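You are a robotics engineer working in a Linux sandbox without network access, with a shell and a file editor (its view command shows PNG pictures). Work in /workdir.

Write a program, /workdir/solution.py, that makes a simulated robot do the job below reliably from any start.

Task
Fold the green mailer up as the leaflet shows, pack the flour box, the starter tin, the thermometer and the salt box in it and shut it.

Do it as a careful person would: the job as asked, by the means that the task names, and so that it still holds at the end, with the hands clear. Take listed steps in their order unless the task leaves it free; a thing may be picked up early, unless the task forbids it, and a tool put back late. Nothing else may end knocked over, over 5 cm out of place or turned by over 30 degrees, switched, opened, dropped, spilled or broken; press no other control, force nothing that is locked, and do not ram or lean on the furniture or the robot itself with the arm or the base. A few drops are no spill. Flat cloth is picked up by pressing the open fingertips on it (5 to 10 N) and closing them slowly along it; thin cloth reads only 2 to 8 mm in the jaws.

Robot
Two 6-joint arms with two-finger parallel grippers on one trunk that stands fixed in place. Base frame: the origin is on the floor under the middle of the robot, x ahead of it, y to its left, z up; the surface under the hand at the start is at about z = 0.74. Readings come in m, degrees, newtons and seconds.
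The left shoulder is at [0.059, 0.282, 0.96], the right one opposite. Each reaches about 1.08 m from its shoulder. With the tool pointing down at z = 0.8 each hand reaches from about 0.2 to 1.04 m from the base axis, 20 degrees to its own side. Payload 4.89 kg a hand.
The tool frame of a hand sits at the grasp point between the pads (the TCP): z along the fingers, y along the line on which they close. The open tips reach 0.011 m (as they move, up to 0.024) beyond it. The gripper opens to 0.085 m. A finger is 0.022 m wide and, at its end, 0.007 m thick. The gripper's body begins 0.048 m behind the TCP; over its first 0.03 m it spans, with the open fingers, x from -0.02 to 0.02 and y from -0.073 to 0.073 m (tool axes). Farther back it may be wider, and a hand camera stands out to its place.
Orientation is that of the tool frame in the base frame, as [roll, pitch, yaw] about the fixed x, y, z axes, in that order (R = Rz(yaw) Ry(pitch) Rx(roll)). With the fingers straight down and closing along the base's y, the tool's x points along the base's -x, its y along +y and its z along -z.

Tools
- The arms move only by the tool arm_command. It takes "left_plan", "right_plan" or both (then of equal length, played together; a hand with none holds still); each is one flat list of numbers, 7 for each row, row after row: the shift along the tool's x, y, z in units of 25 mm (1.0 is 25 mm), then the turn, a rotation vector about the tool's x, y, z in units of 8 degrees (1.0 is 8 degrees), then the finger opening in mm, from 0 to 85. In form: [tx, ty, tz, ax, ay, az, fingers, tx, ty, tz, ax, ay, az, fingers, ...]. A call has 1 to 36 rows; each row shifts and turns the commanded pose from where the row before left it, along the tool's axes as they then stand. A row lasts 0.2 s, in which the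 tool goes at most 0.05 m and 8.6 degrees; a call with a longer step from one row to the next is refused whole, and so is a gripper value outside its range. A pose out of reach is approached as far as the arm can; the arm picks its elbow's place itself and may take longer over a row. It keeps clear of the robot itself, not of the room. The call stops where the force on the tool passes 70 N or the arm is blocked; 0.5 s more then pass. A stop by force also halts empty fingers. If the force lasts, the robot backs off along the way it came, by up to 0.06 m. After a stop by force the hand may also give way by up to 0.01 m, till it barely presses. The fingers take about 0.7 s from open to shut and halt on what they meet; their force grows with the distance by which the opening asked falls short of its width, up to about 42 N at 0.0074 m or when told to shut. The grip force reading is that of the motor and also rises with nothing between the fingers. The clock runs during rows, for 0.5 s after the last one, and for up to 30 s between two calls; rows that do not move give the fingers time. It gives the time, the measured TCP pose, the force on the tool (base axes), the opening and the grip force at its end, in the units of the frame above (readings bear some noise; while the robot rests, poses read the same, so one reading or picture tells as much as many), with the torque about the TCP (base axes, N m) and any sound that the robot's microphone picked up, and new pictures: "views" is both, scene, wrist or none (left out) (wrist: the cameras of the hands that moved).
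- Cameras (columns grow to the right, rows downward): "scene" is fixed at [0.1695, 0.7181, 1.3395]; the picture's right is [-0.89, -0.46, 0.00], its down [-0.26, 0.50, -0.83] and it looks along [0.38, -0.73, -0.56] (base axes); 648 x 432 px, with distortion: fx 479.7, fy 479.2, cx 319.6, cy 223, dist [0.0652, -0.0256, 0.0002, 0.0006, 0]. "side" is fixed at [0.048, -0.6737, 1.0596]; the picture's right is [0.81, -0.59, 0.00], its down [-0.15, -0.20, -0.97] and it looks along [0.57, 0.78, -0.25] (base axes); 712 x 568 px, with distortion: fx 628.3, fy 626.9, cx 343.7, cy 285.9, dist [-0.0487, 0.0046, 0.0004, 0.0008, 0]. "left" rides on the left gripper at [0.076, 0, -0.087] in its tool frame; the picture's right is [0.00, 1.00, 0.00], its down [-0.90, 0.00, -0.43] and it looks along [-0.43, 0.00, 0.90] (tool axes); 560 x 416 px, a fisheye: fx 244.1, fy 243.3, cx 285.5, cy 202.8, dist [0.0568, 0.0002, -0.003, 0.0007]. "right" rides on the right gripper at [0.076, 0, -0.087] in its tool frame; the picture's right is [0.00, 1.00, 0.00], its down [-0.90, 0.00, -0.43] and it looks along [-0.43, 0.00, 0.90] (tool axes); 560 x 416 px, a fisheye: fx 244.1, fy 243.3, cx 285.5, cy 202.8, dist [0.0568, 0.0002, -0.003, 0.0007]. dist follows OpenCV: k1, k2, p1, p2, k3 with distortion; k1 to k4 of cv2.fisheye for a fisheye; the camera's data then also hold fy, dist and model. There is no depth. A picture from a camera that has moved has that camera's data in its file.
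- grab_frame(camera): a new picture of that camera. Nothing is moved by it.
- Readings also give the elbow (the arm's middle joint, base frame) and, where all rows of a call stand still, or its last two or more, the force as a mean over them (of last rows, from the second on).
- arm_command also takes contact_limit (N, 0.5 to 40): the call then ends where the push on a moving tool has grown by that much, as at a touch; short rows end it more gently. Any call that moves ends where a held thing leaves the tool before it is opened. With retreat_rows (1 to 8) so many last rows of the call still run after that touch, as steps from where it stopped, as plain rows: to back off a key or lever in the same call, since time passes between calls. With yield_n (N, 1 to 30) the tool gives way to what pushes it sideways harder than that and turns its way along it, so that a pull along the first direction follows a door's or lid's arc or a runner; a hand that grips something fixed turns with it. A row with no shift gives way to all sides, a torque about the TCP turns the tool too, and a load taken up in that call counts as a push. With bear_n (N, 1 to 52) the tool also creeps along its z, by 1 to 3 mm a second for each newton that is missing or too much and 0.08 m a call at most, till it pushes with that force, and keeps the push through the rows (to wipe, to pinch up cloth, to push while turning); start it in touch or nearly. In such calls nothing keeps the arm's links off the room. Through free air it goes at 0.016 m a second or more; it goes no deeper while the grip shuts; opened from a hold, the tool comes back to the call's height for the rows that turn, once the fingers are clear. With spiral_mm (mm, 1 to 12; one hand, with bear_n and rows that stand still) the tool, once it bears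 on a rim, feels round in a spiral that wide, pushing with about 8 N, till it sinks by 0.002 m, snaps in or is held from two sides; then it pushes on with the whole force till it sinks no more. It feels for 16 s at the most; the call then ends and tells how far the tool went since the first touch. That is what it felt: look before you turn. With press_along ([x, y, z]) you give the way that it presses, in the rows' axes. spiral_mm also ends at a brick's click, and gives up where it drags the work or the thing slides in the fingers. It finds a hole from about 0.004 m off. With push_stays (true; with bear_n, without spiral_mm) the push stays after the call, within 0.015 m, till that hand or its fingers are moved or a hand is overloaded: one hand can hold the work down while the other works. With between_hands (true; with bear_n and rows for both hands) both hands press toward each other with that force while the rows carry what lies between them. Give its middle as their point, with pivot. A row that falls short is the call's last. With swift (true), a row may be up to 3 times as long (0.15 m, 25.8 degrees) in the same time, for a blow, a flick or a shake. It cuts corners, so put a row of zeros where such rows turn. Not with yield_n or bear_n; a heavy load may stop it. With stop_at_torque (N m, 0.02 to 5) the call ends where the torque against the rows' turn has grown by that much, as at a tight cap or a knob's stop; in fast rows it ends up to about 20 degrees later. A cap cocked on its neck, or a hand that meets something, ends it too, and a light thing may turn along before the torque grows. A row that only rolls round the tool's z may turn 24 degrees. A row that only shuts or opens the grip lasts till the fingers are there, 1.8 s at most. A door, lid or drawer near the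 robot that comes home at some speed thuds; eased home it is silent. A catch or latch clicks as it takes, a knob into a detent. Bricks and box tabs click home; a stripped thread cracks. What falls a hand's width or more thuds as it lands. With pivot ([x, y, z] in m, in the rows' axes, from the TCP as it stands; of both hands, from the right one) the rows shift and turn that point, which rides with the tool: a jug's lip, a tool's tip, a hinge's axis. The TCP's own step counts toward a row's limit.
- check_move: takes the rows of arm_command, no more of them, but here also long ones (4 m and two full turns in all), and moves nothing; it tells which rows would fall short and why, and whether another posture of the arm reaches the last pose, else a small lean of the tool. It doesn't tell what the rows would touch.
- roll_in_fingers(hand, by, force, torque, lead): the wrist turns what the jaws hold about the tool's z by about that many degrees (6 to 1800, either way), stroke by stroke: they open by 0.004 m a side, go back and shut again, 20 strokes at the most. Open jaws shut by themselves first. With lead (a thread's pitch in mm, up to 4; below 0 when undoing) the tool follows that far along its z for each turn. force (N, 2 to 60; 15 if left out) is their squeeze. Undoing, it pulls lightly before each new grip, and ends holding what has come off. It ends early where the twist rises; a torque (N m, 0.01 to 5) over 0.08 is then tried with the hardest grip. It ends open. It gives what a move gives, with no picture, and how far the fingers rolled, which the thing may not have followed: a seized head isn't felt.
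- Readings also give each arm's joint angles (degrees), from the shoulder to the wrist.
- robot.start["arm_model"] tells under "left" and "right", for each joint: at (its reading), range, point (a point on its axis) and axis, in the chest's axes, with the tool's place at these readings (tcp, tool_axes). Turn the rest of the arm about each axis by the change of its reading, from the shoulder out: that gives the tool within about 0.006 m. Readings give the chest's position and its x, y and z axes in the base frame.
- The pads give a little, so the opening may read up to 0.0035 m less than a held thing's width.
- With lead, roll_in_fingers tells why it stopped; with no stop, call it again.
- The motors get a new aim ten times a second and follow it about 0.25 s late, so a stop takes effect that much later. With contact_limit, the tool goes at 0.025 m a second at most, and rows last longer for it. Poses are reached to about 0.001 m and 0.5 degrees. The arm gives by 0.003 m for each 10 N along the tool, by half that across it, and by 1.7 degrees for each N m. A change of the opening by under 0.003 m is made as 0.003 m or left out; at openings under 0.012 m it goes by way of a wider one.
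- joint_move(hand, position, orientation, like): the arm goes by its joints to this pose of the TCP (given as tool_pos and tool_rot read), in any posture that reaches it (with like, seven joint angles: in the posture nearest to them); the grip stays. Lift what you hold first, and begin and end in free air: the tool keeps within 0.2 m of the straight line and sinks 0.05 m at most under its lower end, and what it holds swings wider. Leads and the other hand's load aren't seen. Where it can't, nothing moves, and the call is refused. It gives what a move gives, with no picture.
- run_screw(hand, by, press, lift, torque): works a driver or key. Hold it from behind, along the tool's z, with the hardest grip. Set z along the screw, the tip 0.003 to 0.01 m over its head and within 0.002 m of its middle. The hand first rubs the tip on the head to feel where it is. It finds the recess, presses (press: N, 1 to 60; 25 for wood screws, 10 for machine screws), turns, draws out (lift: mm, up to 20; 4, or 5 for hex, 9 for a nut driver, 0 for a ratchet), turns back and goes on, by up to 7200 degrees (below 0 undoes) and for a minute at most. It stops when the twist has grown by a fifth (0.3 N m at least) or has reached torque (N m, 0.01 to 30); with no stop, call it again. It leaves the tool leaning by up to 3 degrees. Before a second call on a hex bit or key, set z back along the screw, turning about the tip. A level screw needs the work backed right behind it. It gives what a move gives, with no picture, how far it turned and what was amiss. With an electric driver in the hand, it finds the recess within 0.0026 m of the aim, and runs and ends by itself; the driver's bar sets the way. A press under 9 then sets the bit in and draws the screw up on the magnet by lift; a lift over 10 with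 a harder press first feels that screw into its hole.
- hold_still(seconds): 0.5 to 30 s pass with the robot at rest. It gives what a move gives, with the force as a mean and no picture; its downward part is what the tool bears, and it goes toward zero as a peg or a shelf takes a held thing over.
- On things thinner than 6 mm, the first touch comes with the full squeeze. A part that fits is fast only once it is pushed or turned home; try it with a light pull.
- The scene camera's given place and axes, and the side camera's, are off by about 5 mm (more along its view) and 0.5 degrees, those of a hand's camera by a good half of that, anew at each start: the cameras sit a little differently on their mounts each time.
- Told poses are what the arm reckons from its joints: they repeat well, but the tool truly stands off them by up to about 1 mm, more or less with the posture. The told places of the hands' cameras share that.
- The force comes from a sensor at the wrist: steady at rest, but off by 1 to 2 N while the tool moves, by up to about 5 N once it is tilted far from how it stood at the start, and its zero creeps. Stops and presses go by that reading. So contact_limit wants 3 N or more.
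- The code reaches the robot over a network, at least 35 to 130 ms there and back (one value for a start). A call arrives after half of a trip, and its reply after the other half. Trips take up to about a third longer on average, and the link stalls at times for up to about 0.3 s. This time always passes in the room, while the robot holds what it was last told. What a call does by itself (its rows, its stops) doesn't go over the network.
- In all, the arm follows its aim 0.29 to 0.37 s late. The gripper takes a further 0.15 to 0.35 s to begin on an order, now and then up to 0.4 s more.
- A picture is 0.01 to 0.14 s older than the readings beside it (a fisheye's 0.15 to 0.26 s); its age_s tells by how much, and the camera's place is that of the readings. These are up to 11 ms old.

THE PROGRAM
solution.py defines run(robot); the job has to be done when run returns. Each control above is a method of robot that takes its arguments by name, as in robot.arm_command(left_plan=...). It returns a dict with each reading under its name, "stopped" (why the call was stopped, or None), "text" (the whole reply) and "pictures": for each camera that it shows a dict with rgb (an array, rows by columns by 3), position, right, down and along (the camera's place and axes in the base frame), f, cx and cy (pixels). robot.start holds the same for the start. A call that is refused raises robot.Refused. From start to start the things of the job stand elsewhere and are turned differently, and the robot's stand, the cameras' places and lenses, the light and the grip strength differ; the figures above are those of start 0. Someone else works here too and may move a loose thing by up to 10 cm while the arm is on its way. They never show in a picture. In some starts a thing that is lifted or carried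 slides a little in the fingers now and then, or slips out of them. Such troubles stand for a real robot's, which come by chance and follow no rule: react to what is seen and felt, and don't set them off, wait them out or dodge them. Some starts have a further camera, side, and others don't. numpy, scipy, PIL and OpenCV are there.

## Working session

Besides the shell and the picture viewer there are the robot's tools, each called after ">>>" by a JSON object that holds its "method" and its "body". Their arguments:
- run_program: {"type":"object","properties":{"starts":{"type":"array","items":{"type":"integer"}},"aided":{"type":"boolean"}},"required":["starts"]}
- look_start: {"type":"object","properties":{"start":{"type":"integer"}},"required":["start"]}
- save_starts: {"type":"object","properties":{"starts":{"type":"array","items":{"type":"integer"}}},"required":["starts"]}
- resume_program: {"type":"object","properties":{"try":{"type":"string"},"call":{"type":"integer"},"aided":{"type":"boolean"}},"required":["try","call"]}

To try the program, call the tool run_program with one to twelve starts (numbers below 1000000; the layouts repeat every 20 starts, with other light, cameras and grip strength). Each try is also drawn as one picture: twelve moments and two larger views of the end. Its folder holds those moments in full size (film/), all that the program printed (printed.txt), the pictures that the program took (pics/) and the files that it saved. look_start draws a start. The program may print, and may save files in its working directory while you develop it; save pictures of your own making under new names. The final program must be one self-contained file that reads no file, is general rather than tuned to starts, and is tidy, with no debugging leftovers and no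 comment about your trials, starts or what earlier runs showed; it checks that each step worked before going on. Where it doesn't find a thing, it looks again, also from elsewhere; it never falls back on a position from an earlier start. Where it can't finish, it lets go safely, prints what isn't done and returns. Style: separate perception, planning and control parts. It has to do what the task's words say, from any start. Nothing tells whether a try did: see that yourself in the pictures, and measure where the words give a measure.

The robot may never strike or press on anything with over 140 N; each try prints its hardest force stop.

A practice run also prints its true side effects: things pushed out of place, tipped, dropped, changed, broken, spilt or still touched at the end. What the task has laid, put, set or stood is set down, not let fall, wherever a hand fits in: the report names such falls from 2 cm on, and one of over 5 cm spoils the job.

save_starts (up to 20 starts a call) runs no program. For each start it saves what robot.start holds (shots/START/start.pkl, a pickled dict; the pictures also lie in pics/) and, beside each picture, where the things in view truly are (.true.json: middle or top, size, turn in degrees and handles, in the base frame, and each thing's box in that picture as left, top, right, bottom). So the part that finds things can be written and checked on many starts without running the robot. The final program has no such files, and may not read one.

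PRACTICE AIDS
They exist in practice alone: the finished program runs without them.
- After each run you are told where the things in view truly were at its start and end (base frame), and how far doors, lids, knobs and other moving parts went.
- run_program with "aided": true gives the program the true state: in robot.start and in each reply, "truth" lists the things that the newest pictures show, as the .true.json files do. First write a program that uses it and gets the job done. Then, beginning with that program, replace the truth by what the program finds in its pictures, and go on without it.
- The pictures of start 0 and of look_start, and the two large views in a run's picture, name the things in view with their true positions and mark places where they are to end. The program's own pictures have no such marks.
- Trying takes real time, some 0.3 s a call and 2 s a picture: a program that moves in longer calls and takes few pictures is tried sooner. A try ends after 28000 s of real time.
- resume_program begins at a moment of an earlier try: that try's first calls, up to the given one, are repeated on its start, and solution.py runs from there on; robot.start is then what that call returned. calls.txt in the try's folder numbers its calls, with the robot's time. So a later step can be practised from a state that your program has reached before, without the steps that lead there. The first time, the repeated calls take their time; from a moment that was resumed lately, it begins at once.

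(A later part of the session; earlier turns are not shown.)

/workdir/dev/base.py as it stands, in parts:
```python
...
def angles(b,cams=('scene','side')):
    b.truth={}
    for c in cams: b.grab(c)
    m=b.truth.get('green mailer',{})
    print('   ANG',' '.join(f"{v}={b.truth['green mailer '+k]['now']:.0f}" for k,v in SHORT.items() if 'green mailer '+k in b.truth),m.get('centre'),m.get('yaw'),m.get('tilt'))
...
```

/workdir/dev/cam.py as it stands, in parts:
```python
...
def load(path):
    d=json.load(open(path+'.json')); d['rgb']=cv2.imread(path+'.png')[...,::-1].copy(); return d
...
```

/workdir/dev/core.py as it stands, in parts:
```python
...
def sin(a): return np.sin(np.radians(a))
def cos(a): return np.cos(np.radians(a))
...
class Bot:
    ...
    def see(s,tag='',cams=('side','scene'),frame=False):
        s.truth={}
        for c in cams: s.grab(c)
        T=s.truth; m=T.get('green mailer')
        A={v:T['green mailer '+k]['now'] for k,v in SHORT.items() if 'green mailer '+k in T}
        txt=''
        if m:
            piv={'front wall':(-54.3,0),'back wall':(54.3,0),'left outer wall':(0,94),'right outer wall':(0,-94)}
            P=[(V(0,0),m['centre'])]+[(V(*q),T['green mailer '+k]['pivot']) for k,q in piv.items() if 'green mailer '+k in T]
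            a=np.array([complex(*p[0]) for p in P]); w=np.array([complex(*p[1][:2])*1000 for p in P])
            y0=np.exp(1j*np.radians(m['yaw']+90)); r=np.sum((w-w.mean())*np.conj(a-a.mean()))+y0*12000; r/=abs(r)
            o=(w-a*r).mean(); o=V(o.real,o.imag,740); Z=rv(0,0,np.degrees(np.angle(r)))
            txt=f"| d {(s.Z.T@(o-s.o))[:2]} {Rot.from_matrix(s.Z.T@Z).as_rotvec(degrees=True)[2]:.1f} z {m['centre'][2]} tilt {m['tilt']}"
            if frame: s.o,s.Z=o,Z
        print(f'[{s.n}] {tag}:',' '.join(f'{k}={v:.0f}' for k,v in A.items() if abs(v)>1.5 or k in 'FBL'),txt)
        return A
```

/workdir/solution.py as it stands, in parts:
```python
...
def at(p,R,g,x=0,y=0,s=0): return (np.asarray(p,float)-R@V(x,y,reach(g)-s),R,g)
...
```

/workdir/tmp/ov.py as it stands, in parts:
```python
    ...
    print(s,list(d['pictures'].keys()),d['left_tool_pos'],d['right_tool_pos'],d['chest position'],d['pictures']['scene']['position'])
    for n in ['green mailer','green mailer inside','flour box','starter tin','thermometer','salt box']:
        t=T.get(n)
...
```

View /workdir/tmp/a.png

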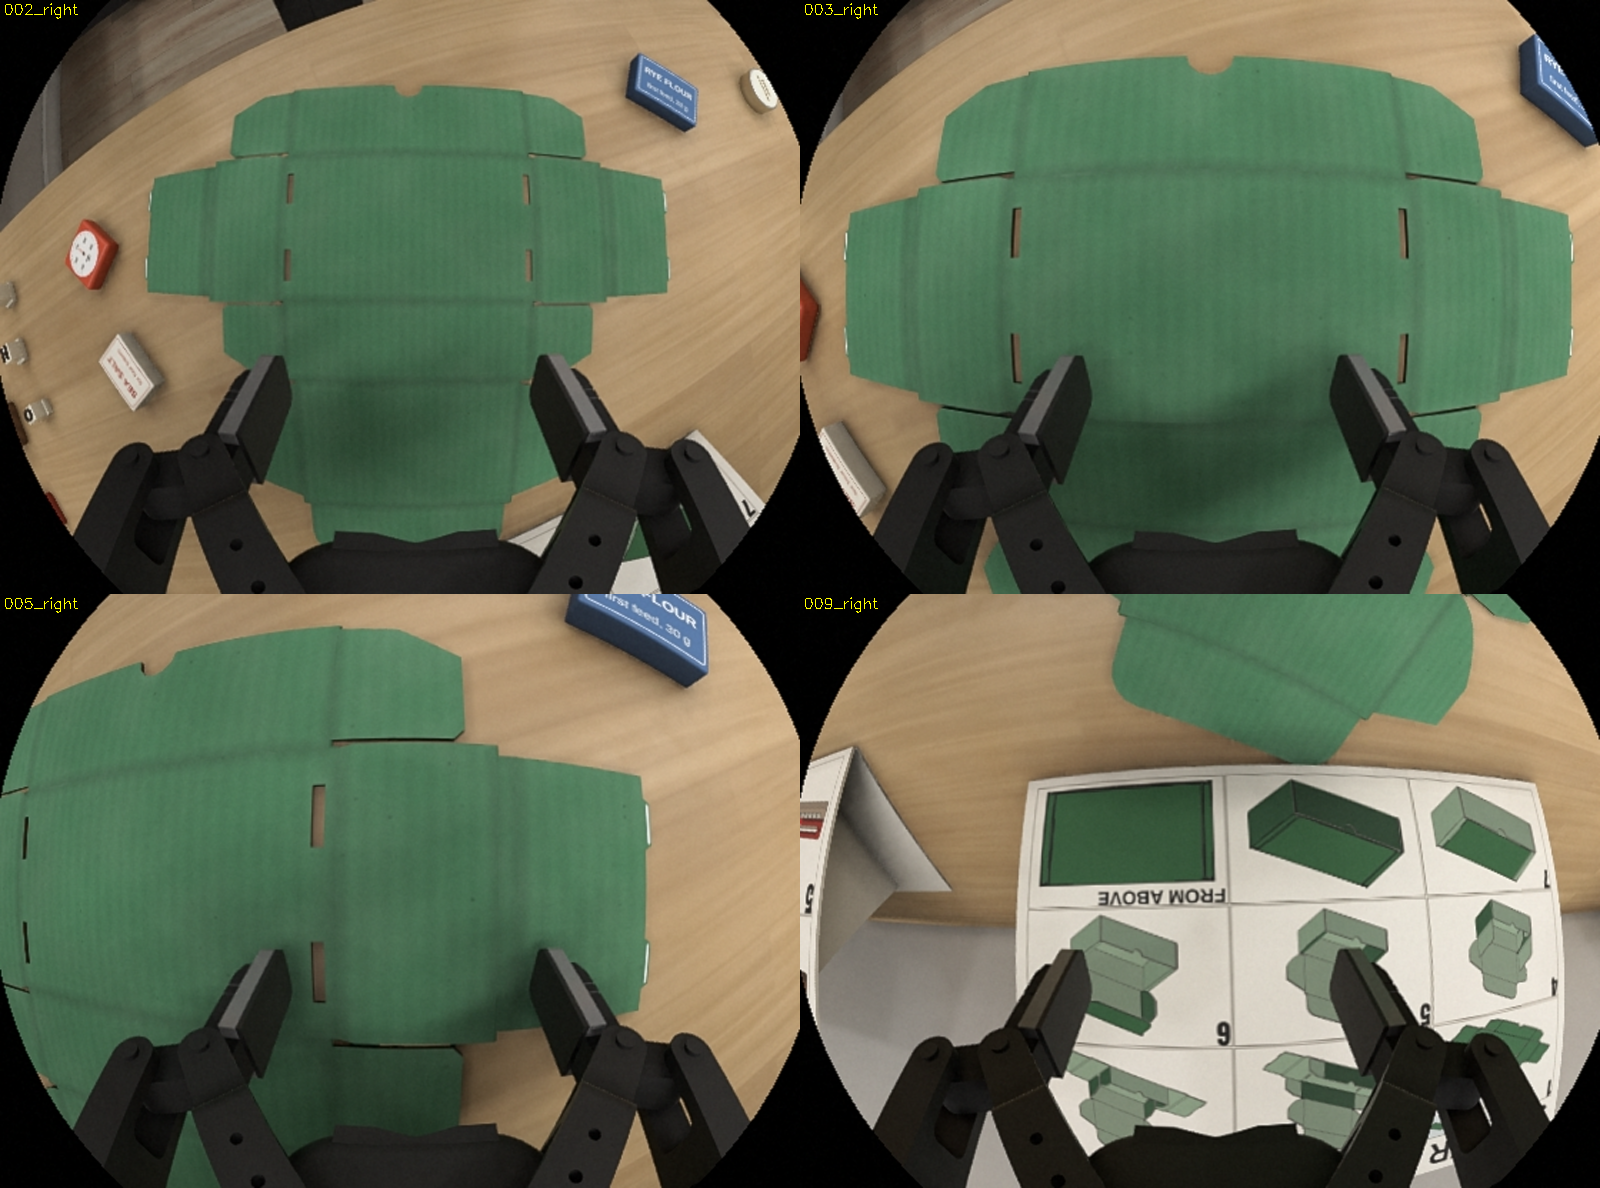

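```bash
cd /workdir; cat > dev/lay.py <<'E'
import json,glob,pickle,numpy as np
def truth(n):
    T={}
    for f in glob.glob(f'shots/{n}/pics/*.true.json'):
        L=json.load(open(f))
        if isinstance(L,dict): L=L.get('things',[])
        for x in L: T.setdefault(x['name'],x)
    return T
def start(n): return pickle.load(open(f'shots/{n}/start.pkl','rb'))
E
python3 - <<'E'
import sys; sys.path.insert(0,'dev')
from lay import *
import cv2
out=[]
half=np.array([(-111.5,0),(-111.5,92),(-110,125),(-95,143),(-57,143),(-57,94),(-54,94),(-54,151),(-50,151),(-47,218),(47,218),(50,151),(54,151),(54,94),(59,94),(59,143),(95,143),(110,125),(112,92),(114,84),(135,128),(200,128),(216,84),(217,79),(245,79),(261,60),(261,0)],float)
poly=np.r_[half,half[::-1]*[1,-1]]
for n in range(20):
    T=truth(n); m=T['green mailer']; c=np.array(m['centre'][:2])*1000; a=np.radians(m['yaw']+90)
    a=(a+np.pi/2)%np.pi-np.pi/2
    R=np.array([[np.cos(a),-np.sin(a)],[np.sin(a),np.cos(a)]])
    im=np.full((330,400,3),255,np.uint8); S=.36
    px=lambda P:(np.c_[200-np.atleast_2d(P)[:,1]*S,330-(np.atleast_2d(P)[:,0]-150)*S]).astype(np.int32)
    cv2.fillPoly(im,[px(poly@R.T+c)],(90,160,90))
    txt=f'{n:2d} c {c} yaw {np.degrees(a):.0f} '
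    for k,x in T.items():
        if 'mailer' in k or 'centre' not in x or 'size' not in x: continue
        p=np.array(x['centre'][:2])*1000; b=np.radians(x.get('yaw',0)); Q=np.array([[np.cos(b),-np.sin(b)],[np.sin(b),np.cos(b)]])
        P=(np.array([(1,1),(1,-1),(-1,-1),(-1,1)])*np.array(x['size'][:2])*500)@Q.T+p
        col={'flour box':(200,80,0),'starter tin':(0,200,200),'thermometer':(0,0,220),'salt box':(200,0,200)}.get(k,(60,60,60))
        cv2.fillPoly(im,[px(P)],col)
        if col!=(60,60,60): txt+=f'{k[:4]} {np.round(R.T@(p-c))} '
    cv2.putText(im,str(n),(5,20),0,.6,(0,0,0),1); cv2.rectangle(im,(0,0),(399,329),(0,0,0)); out.append(im); print(txt)
cv2.imwrite('tmp/a.png',np.vstack([np.hstack(out[i:i+5]) for i in range(0,20,5)]))
E
```

```text
 0 c [557. -39.] yaw -22 flou [-131.  231.] star [-175.  392.] ther [  14. -282.] salt [ 114. -234.] 
 1 c [541. -31.] yaw 35 flou [219. 180.] star [ 41. 286.] ther [ -84. -246.] salt [-212. -111.] 
 2 c [611. -46.] yaw 23 flou [125. 356.] star [218. 169.] ther [ -74. -271.] salt [-157. -183.] 
 3 c [565.  69.] yaw -14 flou [222. 200.] star [-103.  235.] ther [ 185. -242.] salt [  60. -313.] 
 4 c [588.  10.] yaw 18 flou [144. 268.] star [ 69. 381.] ther [ 102. -251.] salt [ -48. -260.] 
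 5 c [ 472. -103.] yaw -30 flou [-26. 311.] star [-118.  260.] ther [ 241. -268.] salt [  79. -273.] 
 6 c [443.  16.] yaw 4 flou [206. 334.] star [ 91. 272.] ther [ 206. -281.] salt [ 206. -183.] 
 7 c [630. -59.] yaw 33 flou [249. 161.] star [118. 277.] ther [ -87. -225.] salt [-121. -330.] 
 8 c [596.  70.] yaw -4 flou [ 26. 312.] star [145. 292.] ther [  36. -307.] salt [ 204. -299.] 
 9 c [635.  44.] yaw -17 flou [158. 255.] star [-105.  228.] ther [  58. -397.] salt [ 218. -309.] 
10 c [537. -67.] yaw -8 flou [227. 276.] star [ 10. 416.] ther [ 181. -199.] salt [ 311. -158.] 
11 c [540.   8.] yaw 19 flou [ 49. 307.] star [-66. 283.] ther [-170. -331.] salt [  27. -375.] 
12 c [458.   7.] yaw -4 flou [208. 219.] star [ 21. 286.] ther [  13. -344.] salt [ 260. -135.] 
13 c [477.  23.] yaw -1 flou [192. 225.] star [-103.  257.] ther [  53. -310.] salt [ -93. -396.] 
14 c [577.  71.] yaw -10 flou [-91. 321.] star [148. 202.] ther [  41. -361.] salt [ 174. -206.] 
15 c [578.  39.] yaw -29 flou [-16. 311.] star [-267.  250.] ther [  59. -341.] salt [ 175. -222.] 
16 c [692.  -7.] yaw -31 flou [-149.  172.] star [-278.  226.] ther [  75. -292.] salt [ 248. -236.] 
17 c [584. -83.] yaw 34 flou [323. 164.] star [245. 433.] ther [-226. -219.] salt [ 135. -185.] 
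18 c [577. -27.] yaw 42 flou [355. 118.] star [175. 268.] ther [ -84. -278.] salt [-200. -110.] 
19 c [503. 104.] yaw -12 flou [-114.  210.] star [205. 223.] ther [ 152. -256.] salt [  80. -293.] 
```

View /workdir/tmp/a.png

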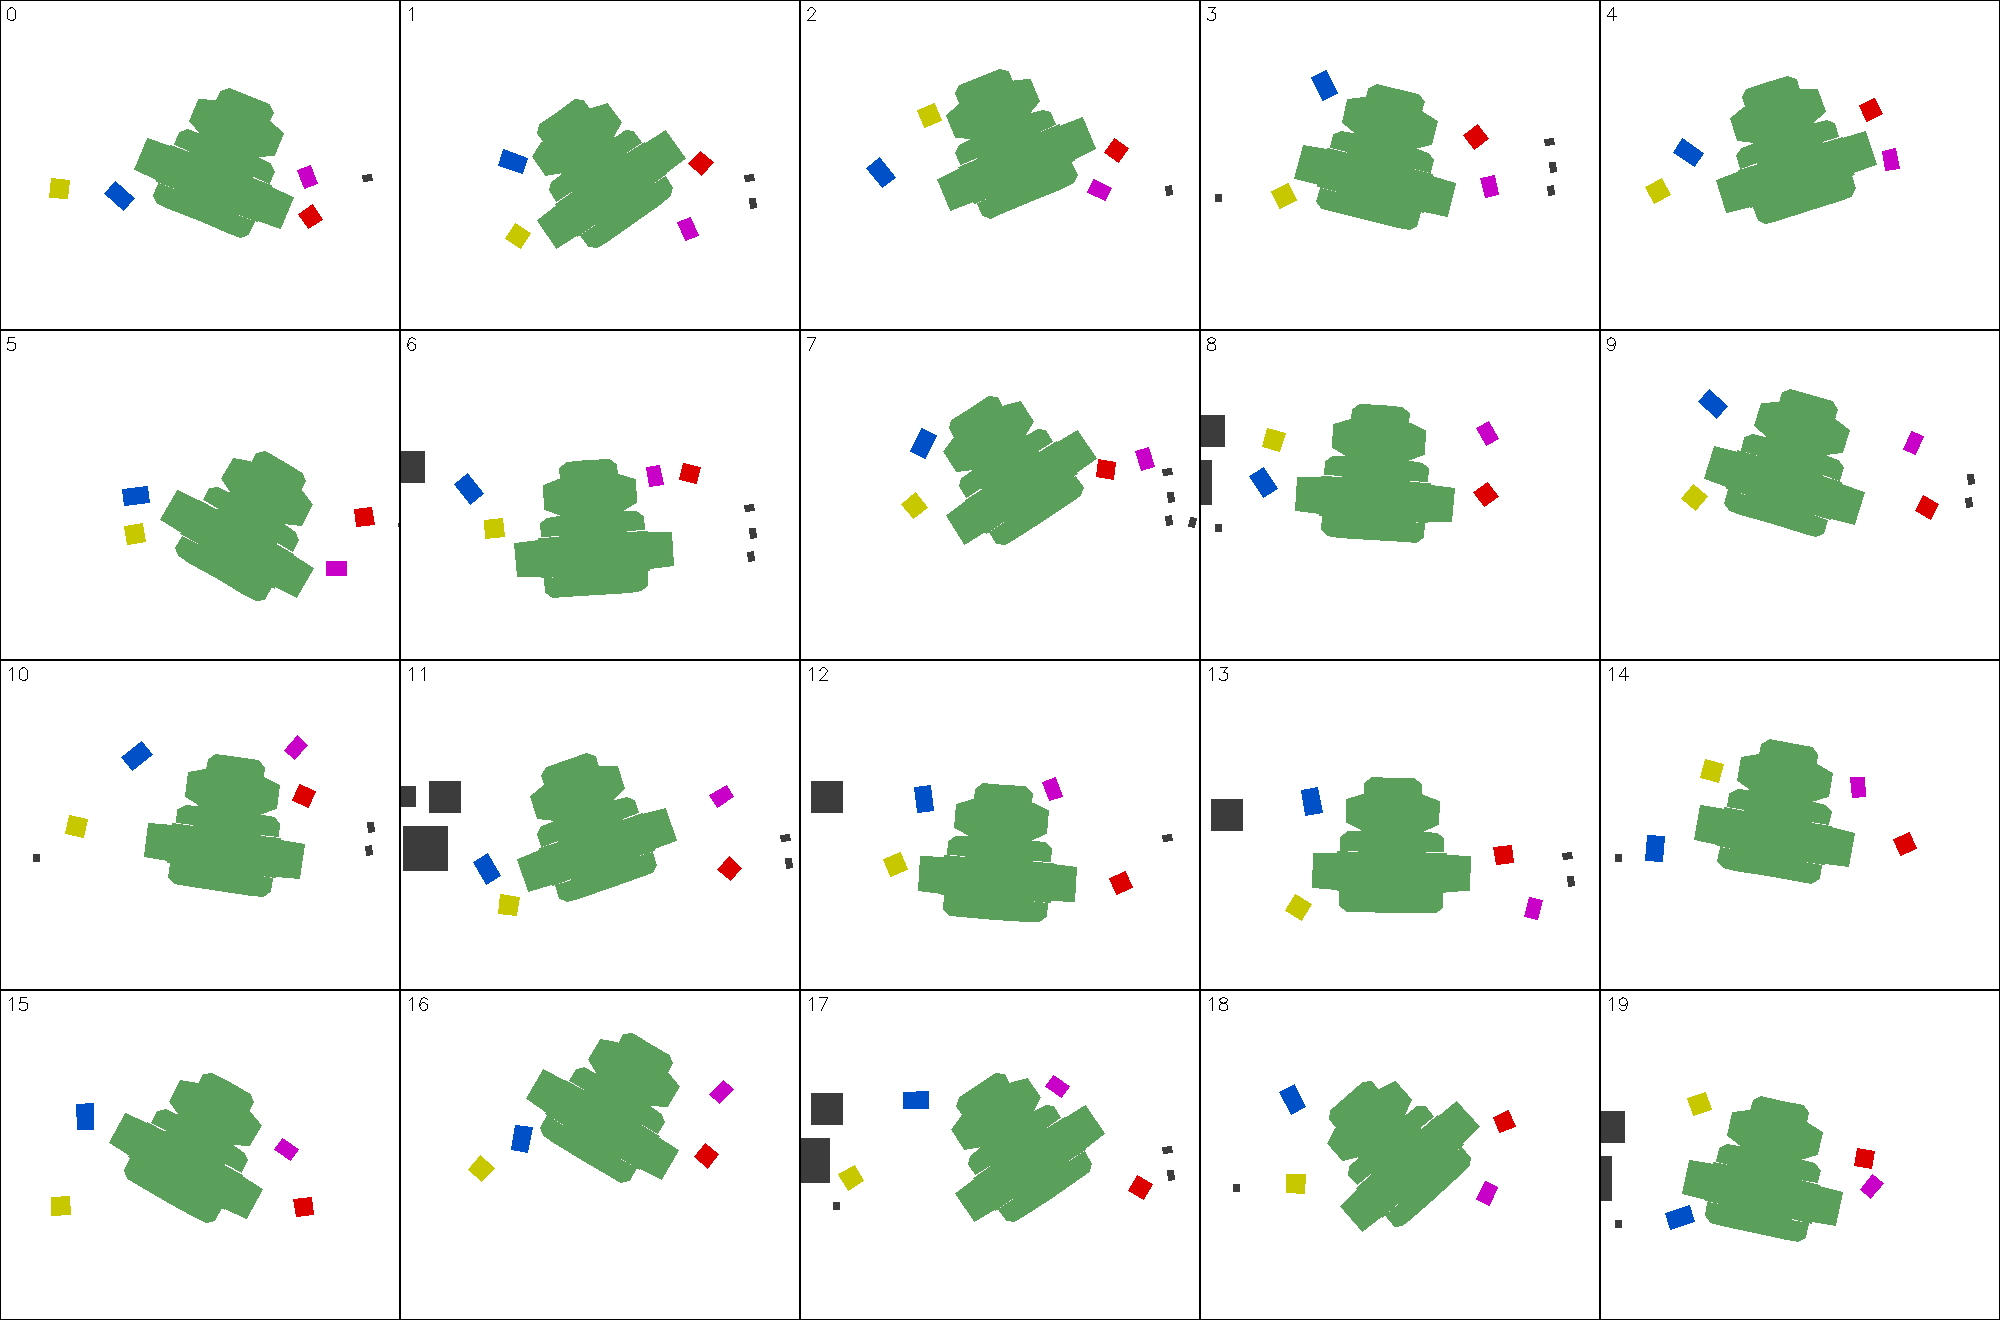

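```bash
cd /workdir; mkdir -p old; mv dev/e?.py dev/base.py old/; cp dev/core.py old/core1.py; cp dev/steps.py old/steps1.py
cat > dev/geo.py <<'E'
import numpy as np, cv2
from scipy.spatial.transform import Rotation as Rot

HANDS = ('left', 'right')
HAND = {1: 'left', -1: 'right'}
UP = np.array([0.0, 0.0, 1.0])


def V(*values):
    return np.array(values, float)


def unit(v):
    return np.asarray(v, float) / np.linalg.norm(v)


def sin(degrees):
    return np.sin(np.radians(degrees))


def cos(degrees):
    return np.cos(np.radians(degrees))


def turn(*vector):
    """Rotation matrix of a rotation vector in degrees."""
    return cv2.Rodrigues(np.radians(V(*vector)))[0]


def attitude(spin=0, lean_x=0, lean_y=0):
    """Fingers down, spun about the vertical, then with the wrist leaning toward +x and +y."""
    return turn(-lean_y, lean_x, 0) @ turn(0, 0, spin) @ np.diag([-1.0, 1.0, -1.0])


def tip_length(gap):
    """How far the fingertips reach beyond the TCP at this opening."""
    return np.sqrt(57.5 ** 2 - (gap / 2 - 6) ** 2) - 33


def tip_at(point, R, gap, x=0, y=0):
    """Pose (TCP, rotation, opening) that puts the point (x, y) of the fingertips' plane at `point`."""
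    return np.asarray(point, float) - R @ V(x, y, tip_length(gap)), R, gap


def shifted(pose, x=0, y=0, z=0):
    return pose[0] + V(x, y, z), pose[1], pose[2]


def outline_points(polygon, spacing):
    polygon = np.asarray(polygon, float)
    return np.vstack([np.linspace(a, b, int(np.linalg.norm(b - a) / spacing) + 2)[:-1]
                      for a, b in zip(polygon, np.roll(polygon, -1, 0))])


def finger_points(gap, side):
    """Surface points of one finger and its links in the tool frame."""
    g, z = gap / 2, tip_length(gap)
    knuckle = np.interp(gap, [0, 85], [61, 73])
    parts = [(11, 1.5, [(g, z), (g + 7, z), (g + 7, z - 6), (g + 14, z - 12), (g + 14, z - 37), (g, z - 37)]),
             (14, 4, [(g, z - 37), (g + 14, z - 30), (g + 31, z - 48), (knuckle, -62), (knuckle - 5, -80), (35, -85)]),
             (19, 4, [(g + 2, z - 42), (g + 12, z - 42), (19, -77), (7, -77)])]
    return np.vstack([np.c_[np.full(len(p), x), side * p[:, 0], p[:, 1]]
                      for half, spacing, polygon in parts for p in [outline_points(polygon, spacing)]
                      for x in (-half, 0, half)])


def body_points():
    """Surface points of the gripper's body, the wrist and the camera in the tool frame."""
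    ring = np.array([(cos(a), sin(a)) for a in range(0, 360, 15)])
    shells = [(28, -66), (38, -78)] + [(40, z) for z in range(-90, -150, -12)] + [(45, z) for z in range(-150, -300, -15)]
    camera = [(x, y, z) for x in (45, 70, 95) for y in (-22, 0, 22) for z in (-80, -100, -120)]
    return np.vstack([np.c_[r * ring, np.full(len(ring), z)] for r, z in shells] + [camera])


BODY = body_points()


def hand_points(pose):
    p, R, gap = pose
    return p + np.vstack([finger_points(gap, 1), finger_points(gap, -1), BODY]) @ R.T


CARD = 3.0


def mailer_panels():
    """name: (parent, point of the crease, direction away from the crease, outline), as the blank lies flat."""
    def box(x0, x1, y0, y1):
        return [(x0, y0), (x1, y0), (x1, y1), (x0, y1)]
    notch = [(-111.5 + 10 * sin(a), 10 * cos(a)) for a in range(0, 181, 30)]
    tuck = [(217.5, 79), (245, 79), (253, 76), (259, 70), (261, 62)]
    panels = {
        'base': (None, None, None, box(-54.3, 54.3, -94, 94)),
        'front': ('base', (-54.3, 0), (-1, 0), [(-54.3, -92), (-54.3, 92), (-111.5, 92)] + notch + [(-111.5, -92)]),
        'back': ('base', (54.3, 0), (1, 0), box(54.3, 112.5, -92, 92)),
        'lid': ('back', (112.5, 0), (1, 0), box(112.5, 217.5, -82.5, 82.5)),
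        'tuck': ('lid', (217.5, 0), (1, 0), tuck + [(x, -y) for x, y in tuck[::-1]])}
    for side, tag in HAND.items():
        for name, parent, y, outline in (
                ('front ear', 'front', 92, [(-57, 92), (-57, 143), (-95, 143), (-110, 125), (-110, 92)]),
                ('back ear', 'back', 92, [(59, 92), (59, 143), (95, 143), (110, 125), (110, 92)]),
                ('wing', 'lid', 82.5, [(114, 82.5), (135, 128), (200, 128), (216, 82.5)]),
                ('outer', 'base', 94, box(-54, 54, 94, 151.2)),
                ('top', tag + ' outer', 151.2, box(-50, 50, 151.2, 158.7)),
                ('inner', tag + ' top', 158.7, [(-50, 158.7), (50, 158.7), (47, 215), (-47, 215)])):
            panels[f'{tag} {name}'] = (parent, (0, side * y), (0, side), [(a, side * b) for a, b in outline])
    return panels


PANELS = mailer_panels()


def panel_frame(name, angles):
    """(R, t) that takes a point of the flat blank on this panel to its place in the mailer's frame."""
    parent, crease, away, _ = PANELS[name]
    if parent is None:
        return np.eye(3), np.zeros(3)
    R, t = panel_frame(parent, angles)
    fold, crease = turn(*(V(away[1], -away[0], 0) * angles.get(name, 0))), V(*crease, CARD / 2)
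    return R @ fold, t + R @ (crease - fold @ crease)


def on_panel(name, angles, flat):
    R, t = panel_frame(name, angles)
    return np.asarray(flat, float) @ R.T + t


def within(polygon, points):
    """Which of the 2-D points lie inside the polygon."""
    a = np.asarray(polygon, float)
    b = np.roll(a, -1, 0)
    x, y = points[:, :1], points[:, 1:2]
    crossing = (a[:, 1] > y) != (b[:, 1] > y)
    return (crossing & (x < a[:, 0] + (y - a[:, 1]) * (b[:, 0] - a[:, 0]) / (b[:, 1] - a[:, 1] + 1e-9))).sum(1) % 2 == 1


def behind(name, angles, spot, R, gap=0, side=0, extra=0):
    """Pose in which a finger (side 0: both), aimed at this spot of the flat blank, just touches the panel's outside."""
    Q, t = panel_frame(name, angles)
    pose = tip_at(Q @ V(*spot, 0) + t, R, gap, y=side * (gap / 2 + 3.5))
    fingers = np.vstack([finger_points(gap, s) for s in ((side,) if side else (1, -1))])
    flat = (pose[0] + fingers @ R.T - t) @ Q
    depth = flat[within(PANELS[name][3], flat), 2]
    return pose[0] - Q[:, 2] * ((depth.max() if len(depth) else 0) - extra), R, gap
E
cat > dev/kin.py <<'E'
class Arm:
    """Kinematics of one arm in the base frame, from the robot's own model."""

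    def __init__(self, start, hand):
        model = start['arm_model'][hand]
        chest, axes = V(*start['chest position']) * 1000, np.array(start['chest axes'])
        used = [i for i, axis in enumerate(model['axis']) if np.any(axis)]
        self.used = used
        self.zero = np.array(model['at'])[used]
        self.range = np.array(model['range'])[used]
        self.points = chest + np.array(model['point'])[used] * 1000 @ axes
        self.axes = np.array(model['axis'])[used] @ axes
        self.tcp, self.tool = chest + V(*model['tcp']) * 1000 @ axes, (np.array(model['tool_axes']) @ axes).T

    def forward(self, joints):
        """TCP, tool rotation, and each joint's point and axis."""
        R, t, points, axes = np.eye(3), np.zeros(3), [], []
        for point, axis, angle in zip(self.points, self.axes, joints - self.zero):
            points.append(R @ point + t)
            axes.append(R @ axis)
            step = turn(*(axis * angle))
            R, t = R @ step, t + R @ (point - step @ point)
        return R @ self.tcp + t, R @ self.tool, np.array(points), np.array(axes)

    def solve(self, p, R, joints):
        """Joint angles near `joints` that reach the pose, or None."""
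        joints = np.array(joints, float)
        for _ in range(60):
            q, Q, points, axes = self.forward(joints)
            error = np.r_[p - q, 300 * cv2.Rodrigues(R @ Q.T)[0].ravel()]
            if np.linalg.norm(error) < 1:
                return joints
            J = np.vstack([np.cross(axes, q - points).T, 300 * axes.T])
            step = np.degrees(np.linalg.solve(J.T @ J + 25 * np.eye(6), J.T @ error))
            joints += step * min(1, 15 / np.abs(step).max())
        return None

    def margin(self, joints):
        """Degrees left to the nearest joint limit."""
        return -1 if joints is None else min((joints - self.range[:, 0]).min(), (self.range[:, 1] - joints).min())
E
cat > tmp/t.py <<'E'
import sys; sys.path.insert(0,'dev')
exec(open('dev/geo.py').read()); exec(open('dev/kin.py').read())
from lay import *
np.set_printoptions(precision=0,suppress=True,linewidth=160)
for n in (0,8,16):
    s=start(n); print(s['chest position'],s['chest axes'])
    A=Arm(s,'right'); q=A.zero
    for x in (300,400,500,600,700,800,840,880):
        print(x,[A.solve(V(x,y,770),attitude(),q) for y in (-150,0,150)])
    break
print([ (start(n)['chest position'][2]) for n in range(20)])
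E
python3 tmp/t.py
python3 - <<'E'
import sys; sys.path.insert(0,'/workdir/dev')
from cam import *
import os; os.chdir('/workdir')
a=np.radians(-22); ex=np.array([np.cos(a),np.sin(a),0]); ey=np.array([-np.sin(a),np.cos(a),0]); o=np.array([.557,-.039,.743])
import glob
for f in sorted(glob.glob('runs/002_start0/pics/*_right.json')):
    c=json.load(open(f)); print(f[-14:],np.round(np.array([ex,ey,[0,0,1]])@(np.array(c['position'])-o),3))
E
```

```text
[0.0, -0.0001, 0.9601] [[1.0, 0.0, 0.0], [0.0, 1.0, 0.0], [0.0, 0.0, 1.0]]
300 [array([ 27.,  12., 146., 158.,  90.,  27.]), array([ 44.,  23., 127., 150.,  90.,  44.]), array([ 55.,  35., 104., 139.,  90.,  55.])]
400 [array([ 21.,  19., 135., 154.,  90.,  21.]), array([ 37.,  28., 117., 145.,  90.,  37.]), array([ 48.,  40.,  95., 135.,  90.,  48.])]
500 [array([ 16.,  26., 121., 147.,  90.,  17.]), array([ 31.,  34., 105., 140.,  90.,  31.]), array([ 42.,  45.,  84., 129.,  90.,  42.])]
600 [array([ 14.,  34., 106., 140.,  90.,  14.]), array([ 27.,  42.,  91., 133.,  90.,  27.]), array([ 37.,  53.,  68., 121.,  90.,  37.])]
700 [array([ 12.,  43.,  89., 132.,  90.,  12.]), array([ 23.,  51.,  73., 124.,  90.,  23.]), array([ 33.,  63.,  47., 111.,  90.,  33.])]
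800 [array([ 10.,  53.,  68., 121.,  90.,  10.]), array([ 21.,  62.,  50., 112.,  90.,  21.]), None]
840 [array([ 10.,  58.,  58., 116.,  90.,  10.]), array([ 20.,  69.,  36., 105.,  90.,  20.]), None]
880 [array([  9.,  64.,  45., 110.,  90.,   9.]), array([19., 80., 12., 93., 90., 19.]), None]
[0.9601, 0.96, 0.9601, 0.9599, 0.9601, 0.96, 0.9599, 0.9599, 0.9599, 0.9601, 0.96, 0.9601, 0.9601, 0.9599, 0.9598, 0.9603, 0.96, 0.9599, 0.96, 0.9601]
000_right.json [-0.042 -0.235  0.384]
001_right.json [-0.016  0.     0.285]
002_right.json [0.049 0.001 0.249]
003_right.json [0.001 0.001 0.149]
004_right.json [-0.    -0.119  0.127]
005_right.json [0.001 0.121 0.127]
007_right.json [0.149 0.002 0.168]
008_right.json [0.121 0.004 0.237]
009_right.json [ 0.175 -0.049  0.217]
011_right.json [0.119 0.089 0.217]
014_right.json [-0.101 -0.103  0.345]
```

```bash
cd /workdir; cat > dev/core.py <<'E'
np.set_printoptions(precision=1, suppress=True, linewidth=170)
att=attitude; at=tip_at
def up(P,dz): return shifted(P,z=dz)
SHORT={'front wall':'F','back wall':'B','lid':'L','tuck flap':'T','left front ear':'lfe','left back ear':'lbe','right front ear':'rfe','right back ear':'rbe','left outer wall':'lo','left wall top':'lt','left inner wall':'li','right outer wall':'ro','right wall top':'rt','right inner wall':'ri','left lid wing':'lw','right lid wing':'rw'}
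class Fail(Exception): pass
class Bot:
    def __init__(s,robot):
        s.r=robot; s.last=robot.start; s.n=0
        s.o=V(0,0,740); s.Z=np.eye(3)
        s.grip={h:float(np.clip(robot.start[h+'_opening']*1000,0,85)) for h in HANDS}
        s.cmd={h:s.world(h) for h in HANDS}; s.truth={}; s.A={}; s.dz={h:.3 for h in HANDS}
    def call(s,name,**k):
        s.n+=1; rep=getattr(s.r,name)(**k)
        for t in rep.get('truth',[]) or []: s.truth[t['name']]=t
        if 'left_tool_pos' in rep: s.last=rep
        return rep
    def world(s,h): return np.array(s.last[h+'_tool_pos'])*1000,Rot.from_euler('xyz',s.last[h+'_tool_rot'],degrees=True).as_matrix()
    def loc(s,P): return s.Z.T@(P[0]-s.o),s.Z.T@P[1]
    def pose(s,h): return (*s.loc(s.world(h)),s.grip[h])
    def aim(s,h): return (*s.loc(s.cmd[h]),s.grip[h])
    def force(s,h): return s.Z.T@np.array(s.last[h+'_contact_force'])
    def rows(s,h,poses):
        p,R=s.cmd[h]; out=[]
        for q,Q,g in poses:
            out+=list(R.T@(q-p)/25)+list(Rot.from_matrix(R.T@Q).as_rotvec(degrees=True)/8)+[float(g)]
            p,R=q,Q
        s.cmd[h]=(p,R)
        return [float(x) for x in out]
    def go(s,W,step=40,turn=8,**kw):
        W={h:(w if isinstance(w,list) else [w]) for h,w in W.items()}
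        cur={h:s.cmd[h] for h in W}; seq={h:[] for h in W}
        for i in range(max(len(w) for w in W.values())):
            T={}
            for h,w in W.items():
                p,R,g=w[min(i,len(w)-1)]; p=s.o+s.Z@p; R=s.Z@R; s.grip[h]=g
                T[h]=(p,R,Rot.from_matrix(cur[h][1].T@R).as_rotvec())
            n=max(1,max(int(np.ceil(max(np.linalg.norm(T[h][0]-cur[h][0])/step,np.degrees(np.linalg.norm(T[h][2]))/turn))) for h in W))
            for h in W:
                for k in range(1,n+1):
                    seq[h].append((cur[h][0]+(T[h][0]-cur[h][0])*k/n,cur[h][1]@Rot.from_rotvec(T[h][2]*k/n).as_matrix(),s.grip[h]))
                cur[h]=T[h][:2]
        for a in range(0,len(next(iter(seq.values()))),36):
            s.call('arm_command',**{h+'_plan':s.rows(h,seq[h][a:a+36]) for h in W},**kw)
            extra=[l for l in s.last['text'].split('\n') if not l.startswith(('left_','right_','chest','time_s','left joints','right joints','stopped','stops so far'))]
            if extra: print(f'[{s.n}] NOTE',[e[:300] for e in extra])
            if 'out of reach' in s.last['text']: raise Fail('reach')
            if s.last['stopped']:
                s.cmd={h:s.world(h) for h in HANDS}
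                if 'contact_limit' not in kw: print(f'[{s.n}] STOPPED',s.last['stopped'][:150]); raise Fail('stop')
                break
        for h in W:
            e=np.linalg.norm(s.world(h)[0]-s.cmd[h][0])
            if e>5+.5*np.linalg.norm(s.force(h)): print('OFF',h,s.world(h)[0]-s.cmd[h][0],s.force(h))
        return s.last
    def rest(s,t=.5): s.call('hold_still',seconds=t)
    def grab(s,cam): return s.call('grab_frame',camera=cam)['pictures'][cam]
    def brief(s,h,tag=''):
        print(' ',tag,h[0],'p',s.pose(h)[0],'err',s.pose(h)[0]-s.aim(h)[0],'F',s.force(h),f"g {s.last[h+'_opening']*1000:.1f}")
    def see(s,tag='',cams=('side','scene'),frame=False):
        s.truth={}
        for c in cams: s.grab(c)
        T=s.truth; m=T.get('green mailer')
        A={v:T['green mailer '+k]['now'] for k,v in SHORT.items() if 'green mailer '+k in T}; s.A.update(A)
        txt=''
        if m:
            piv={'front wall':(-54.3,0),'back wall':(54.3,0),'left outer wall':(0,94),'right outer wall':(0,-94)}
            P=[(V(0,0),m['centre'])]+[(V(*q),T['green mailer '+k]['pivot']) for k,q in piv.items() if 'green mailer '+k in T]
            a=np.array([complex(*p[0]) for p in P]); w=np.array([complex(*p[1][:2])*1000 for p in P])
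            y0=np.exp(1j*np.radians(m['yaw']+90)); y0*=np.sign(y0.real); r=np.sum((w-w.mean())*np.conj(a-a.mean()))+y0*12000; r/=abs(r)
            o=(w-a*r).mean(); o=V(o.real,o.imag,740); Z=turn(0,0,np.degrees(np.angle(r)))
            txt=f"| d {(s.Z.T@(o-s.o))[:2]} {Rot.from_matrix(s.Z.T@Z).as_rotvec(degrees=True)[2]:.1f} z {m['centre'][2]} tilt {m['tilt']}"
            if frame: s.o,s.Z=o,Z
        print(f'[{s.n}] t{s.last["time_s"]:.0f} {tag}:',' '.join(f'{k}={v:.0f}' for k,v in A.items() if abs(v)>1.5 or k in 'FBL'),txt)
        return A
def run(robot):
    b=Bot(robot)
    try: main(b)
    except Fail as e: print('FAIL',e); b.see('fail')
E
cat > dev/steps.py <<'E'
def park(b,sides=(1,-1)):
    b.go({HAND[s]:[up(b.aim(HAND[s]),max(0,150-b.aim(HAND[s])[0][2])),(V(-30,s*250,200),att(),b.grip[HAND[s]])] for s in sides})
def hold(b,h,P,depth=9):
    b.go({h:[up(P,90),up(P,10)]})
    b.go({h:up(P,-8)},contact_limit=4)
    z=b.pose(h)[0][2]
    b.go({h:(V(P[0][0],P[0][1],z-depth)+b.Z.T@V(-.15*depth,0,0),P[1],P[2])},step=2); b.brief(h,f'hold dz={z-P[0][2]:.1f}')
def unhold(b,h,dz=90):
    P=b.aim(h); b.go({h:up(P,12)},step=4); b.go({h:up(P,dz)})
def chain(links,bends,a):
    k=min(a/14,1); p=V(0,1.5); t=a
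    for L,bd in zip(links,(0,)+bends):
        t+=bd*k; p=p+L*V(cos(t),sin(t))
    return p+1.5*V(sin(t),-cos(t)),t
class Flap:
    def __init__(f,hinge,out,links,bends,push):
        f.hinge=V(*hinge,0); f.out=V(*out,0); f.links=links; f.bends=bends; f.push=push; f.along=np.cross([0,0,1],f.out)
    def pt(f,o,v,z): return f.hinge+f.out*o+f.along*v+V(0,0,z)
FRONT=Flap((-54.3,0),(-1,0),(57,),(),9)
WING={s:Flap((167,82.5*s),(0,s),(45.5,),(),4) for s in (1,-1)}
SIDE={s:Flap((0,94*s),(0,s),(57.2,7.5,56.5),(7,7),4) for s in (1,-1)}
def handover(b,h,f,vA,vB,spin,rise=9,shrink=True):
    g=abs(vA-vB)-7; R0=att(spin); fx=11*np.sign(R0[:,0]@-f.out); L=sum(f.links)
    def K(A,B,th=0):
        a,c=f.pt(A[0],vA,A[1]),f.pt(B[0],vB,B[1])
        R=Rot.align_vectors([unit(a-c)],[f.along*np.sign(vA-vB)])[0].as_matrix()@att(spin,*(f.out[:2]*th))
        return at((a+c)/2,R,g,x=fx)
    P=K((L+7,0),(L+12,1.3))
    b.go({h:[up(P,70),up(P,8)]})
    dz=b.dz[h]
    b.go({h:up(P,dz)},step=3); b.rest(); F0=b.force(h)
    e=L-f.push/2.3
    for i in range(7):
        b.go({h:K((e,dz-.3),(e+5,dz+1))},step=2)
        F=b.force(h)-F0; N=F@f.out-.4*max(F[2],0)
        if N>f.push-.7: break
        e-=max((f.push+.3-N)/2.3,.7)
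    b.brief(h,f'edge e-L={e-L:.1f} N={N:.1f}')
    cp=f.push/2.3; sh=e+cp-L
    d=lambda z: e+(np.sqrt(L*L-z*z)-L)*shrink
    b.go({h:[K((d(9),dz+rise),(e+5,dz+1.5)),K((d(9)+2.5,dz+rise),(d(8),dz+1.5)),K((d(9)+5,dz+rise),(d(8),dz+1.5))]},step=1.2)
    b.brief(h,'handover')
    return K,sh,cp,dz
def scoop(b,h,f,vA,vB,spin,lean,top):
    K,sh,cp,dz=handover(b,h,f,vA,vB,spin)
    A=np.arange(0,180,.25); E=[chain(f.links,f.bends,a) for a in A]; Ez=[p[0][1] for p in E]
    def arc(a):
        (o,z),t=chain(f.links,f.bends,a); zz=z if a<60 else 200
        th=lean(zz,a); m=np.interp(zz,[25,60],[6.5,12])
        n=max(t,90-th); B=V(o+sh,z+dz)-m*V(cos(n),sin(n))-np.interp(t+th,[50,90],[cp,0])*V(cos(t),sin(t))
        return K(B+np.interp(zz,[18,32],[1,0])*V(5,7.5),B,th)
    a0=np.interp(8,Ez[:100],A[:100]); a1=np.interp(40,Ez[:300],A[:300])
    b.go({h:[arc(a) for a in np.linspace(a0,a1,14)[1:]]}); b.brief(h,'40mm')
    b.go({h:[arc(a) for a in np.linspace(a1,top,int((top-a1)/4)+2)[1:]]}); b.brief(h,'top')
    return arc
def touch_table(b,h,f,v,spin):
    P=at(f.pt(sum(f.links)+8,v,0),att(spin),50,x=11*np.sign(att(spin)[:,0]@-f.out))
    b.go({h:[up(P,70),up(P,8)]}); b.go({h:up(P,-6)},contact_limit=4)
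    b.dz[h]=b.pose(h)[0][2]-P[0][2]+.3*b.force(h)[2]; print('  dz',round(b.dz[h],2))
    b.go({h:up(P,8)})
def front(b,s=1,top=160):
    A,B=HAND[s],HAND[-s]
    touch_table(b,B,FRONT,0,0)
    hold(b,A,at(V(22,0,3),att(0,35),85,x=-11))
    scoop(b,B,FRONT,-28.5*s,28.5*s,0,lambda z,a:np.interp(z,[8,28],[0,30]),70)
    P=lambda a:behind('front',{'front':a},(-54.3-47,0),att(0,-30),50,extra=2)
    for a0,a1 in ((75,100),(100,120),(120,140),(140,top)):
        b.go({B:[P(a) for a in np.arange(a0,a1+.1,5)]}); b.rest(); b.brief(B,f'a={a1}')
    b.see('over',('side',))
    for a0,a1 in ((top,140),(140,120),(120,100),(100,70)):
        b.go({B:[P(a) for a in np.arange(a0,a1-.1,-5)]}); b.rest(); b.brief(B,f'a={a1}')
    b.go({B:up(b.aim(B),80)}); b.see('front',('side',))
    unhold(b,A); park(b); b.see('end',frame=True)
E
cat > dev/m.py <<'E'
def main(b):
    b.see('start',frame=True)
    front(b)
E
cat > mk <<'E'
#!/bin/sh
cd /workdir; cat dev/geo.py dev/kin.py dev/core.py dev/steps.py dev/m.py > solution.py; python3 -c "import solution"
E
chmod +x mk; ./mk
```

```text
(no output)
```

>>> {"method": "run_program", "body": {"starts": [8], "aided": true}}

```text
start 8: the program ran to its end; ended at 45 s after 31 calls; force stops 0; side effects: starter kit is still touched; starter kit front is still touched; picture: runs/015_start8/film.png
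truly, at the start (base frame, m): green mailer middle [0.596, 0.07, 0.741], turned -94.0 degrees; flour box middle [0.644, 0.379, 0.748], turned 33.0 degrees; green mailer inside top [0.6, 0.069, 0.743], turned -94.0 degrees; starter tin middle [0.761, 0.351, 0.749], turned -107.0 degrees; thermometer middle [0.61, -0.239, 0.748], turned -54.0 degrees; salt box middle [0.779, -0.243, 0.748], turned -149.0 degrees; green mailer left inner wall middle [0.609, 0.256, 0.741], turned to 0.0 degrees (shut 90.0, open 0.0); post cap middle [0.517, 0.504, 0.746], turned -90.0 degrees; warmer lid middle [0.787, 0.53, 0.755], turned -90.0 degrees; green mailer left wall top middle [0.607, 0.224, 0.741], turned to 0.0 degrees (shut 90.0, open 0.0); top frame middle [0.642, 0.585, 0.744], turned -90.0 degrees; post cap middle [0.517, 0.556, 0.746], turned -90.0 degrees; green mailer left outer wall middle [0.605, 0.192, 0.741], turned to -0.0 degrees (shut 90.0, open 0.0); green mailer right inner wall middle [0.583, -0.116, 0.741], turned to 0.0 degrees (shut 90.0, open 0.0); green mailer left back ear middle [0.685, 0.177, 0.741], turned to 0.0 degrees (shut 90.0, open 0.0); green mailer right wall top middle [0.585, -0.085, 0.741], turned to 0.0 degrees (shut 90.0, open 0.0)
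truly, at the end (base frame, m): green mailer middle [0.599, 0.069, 0.741], turned -94.0 degrees; flour box middle [0.644, 0.379, 0.748], turned 33.0 degrees; green mailer inside top [0.603, 0.069, 0.743], turned -94.0 degrees; starter tin middle [0.761, 0.351, 0.749], turned -107.0 degrees; thermometer middle [0.61, -0.239, 0.748], turned -54.0 degrees; salt box middle [0.779, -0.243, 0.748], turned -149.0 degrees; green mailer front wall middle [0.558, 0.072, 0.767], turned to 116.3 degrees (shut 90.0, open 0.0); green mailer back wall middle [0.682, 0.063, 0.742], turned to 0.0 degrees (shut 90.0, open 0.0); green mailer left front ear middle [0.559, 0.185, 0.77], turned to -19.2 degrees (shut 90.0, open 0.0); green mailer right front ear middle [0.543, -0.039, 0.77], turned to -19.2 degrees (shut 90.0, open 0.0); green mailer right outer wall middle [0.591, -0.053, 0.742], turned to 0.0 degrees (shut 90.0, open 0.0); green mailer left outer wall middle [0.608, 0.191, 0.742], turned to 0.0 degrees (shut 90.0, open 0.0); green mailer right back ear middle [0.673, -0.05, 0.742], turned to 0.0 degrees (shut 90.0, open 0.0); green mailer left back ear middle [0.689, 0.177, 0.742], turned to 0.0 degrees (shut 90.0, open 0.0); green mailer lid middle [0.764, 0.058, 0.742], turned to -0.0 degrees (shut 90.0, open 0.0); green mailer right wall top middle [0.589, -0.085, 0.742], turned to -0.0 degrees (shut 90.0, open 0.0)
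truly, parts that move: green mailer left inner wall turns from 90 (shut) to 0 (open) degrees: 0 at the start, 0 to 0 on the way, 0 at the end; green mailer left wall top turns from 90 (shut) to 0 (open) degrees: 0 at the start, 0 to 0 on the way, 0 at the end; green mailer left outer wall turns from 90 (shut) to 0 (open) degrees: -0 at the start, -0 to -0 on the way, 0 at the end; green mailer right inner wall turns from 90 (shut) to 0 (open) degrees: 0 at the start, 0 to 0 on the way, 0 at the end; green mailer left back ear turns from 90 (shut) to 0 (open) degrees: 0 at the start, 0 to 0 on the way, 0 at the end; green mailer right wall top turns from 90 (shut) to 0 (open) degrees: 0 at the start, 0 to 0 on the way, -0 at the end; green mailer front wall turns from 90 (shut) to 0 (open) degrees: 0 at the start, 0 to 150.6 on the way, 116.3 at the end; green mailer right front ear turns from 90 (shut) to 0 (open) degrees: -0 at the start, -42.6 to -0 on the way, -19.2 at the end
[2] t0 start:  | d [596.2  69.6] -4.1 z 0.741 tilt 0
  dz 0.28
  hold dz=-0.5 l p [18.8 -0.3 17.6] err [ 0.6 -0.2  8.4] F [-6.   0.7 25.8] g 85.6
  edge e-L=-6.3 N=8.9 r p [-122.3    1.7   22.4] err [-3.9  0.2  0.5] F [-9.6  0.3  2.5] g 50.4
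  handover r p [-120.9   -3.5   25.7] err [-3.3  0.2 -0.9] F [-8.4  0.  -0.5] g 50.0
  40mm r p [-111.4    0.6   44.3] err [-2.8  0.6 -0.1] F [-6.5 -0.8  1. ] g 50.8
  top r p [-91.    0.4  56.4] err [-2.2  0.4 -0.1] F [-5.  -0.8  1.8] g 50.4
  a=100 r p [-66.3   0.4  66.8] err [-1.8  0.4 -0.8] F [-3.1 -0.3  1.3] g 50.4
  a=120 r p [-47.7   0.5  62.2] err [-1.9  0.5 -0.9] F [-2.8  0.4  1.8] g 50.4
  a=140 r p [-31.    0.6  51.1] err [-2.4  0.6  1.4] F [-5.  -2.2  4.6] g 50.8
  a=160 r p [-23.9   1.1  41.9] err [-2.6  1.1  4.6] F [-6.9 -1.7 10.8] g 50.8
[26] t39 over: F=151 B=0 L=-0 lfe=-43 rfe=-43 | d [ 3.1 -0.2] 0.1 z 0.741 tilt 0
  a=140 r p [-29.4  -0.1  50.5] err [-0.8 -0.1  0.8] F [-0.7  0.   2.4] g 50.4
[29] STOPPED stopped in row 5 (right hand): the held thing left the tool; the commanded pose is now the measured one
FAIL stop
[31] t45 fail: F=116 B=0 L=-0 lfe=-19 rfe=-19 | d [ 3.3 -0.4] 0.0 z 0.741 tilt 0
```

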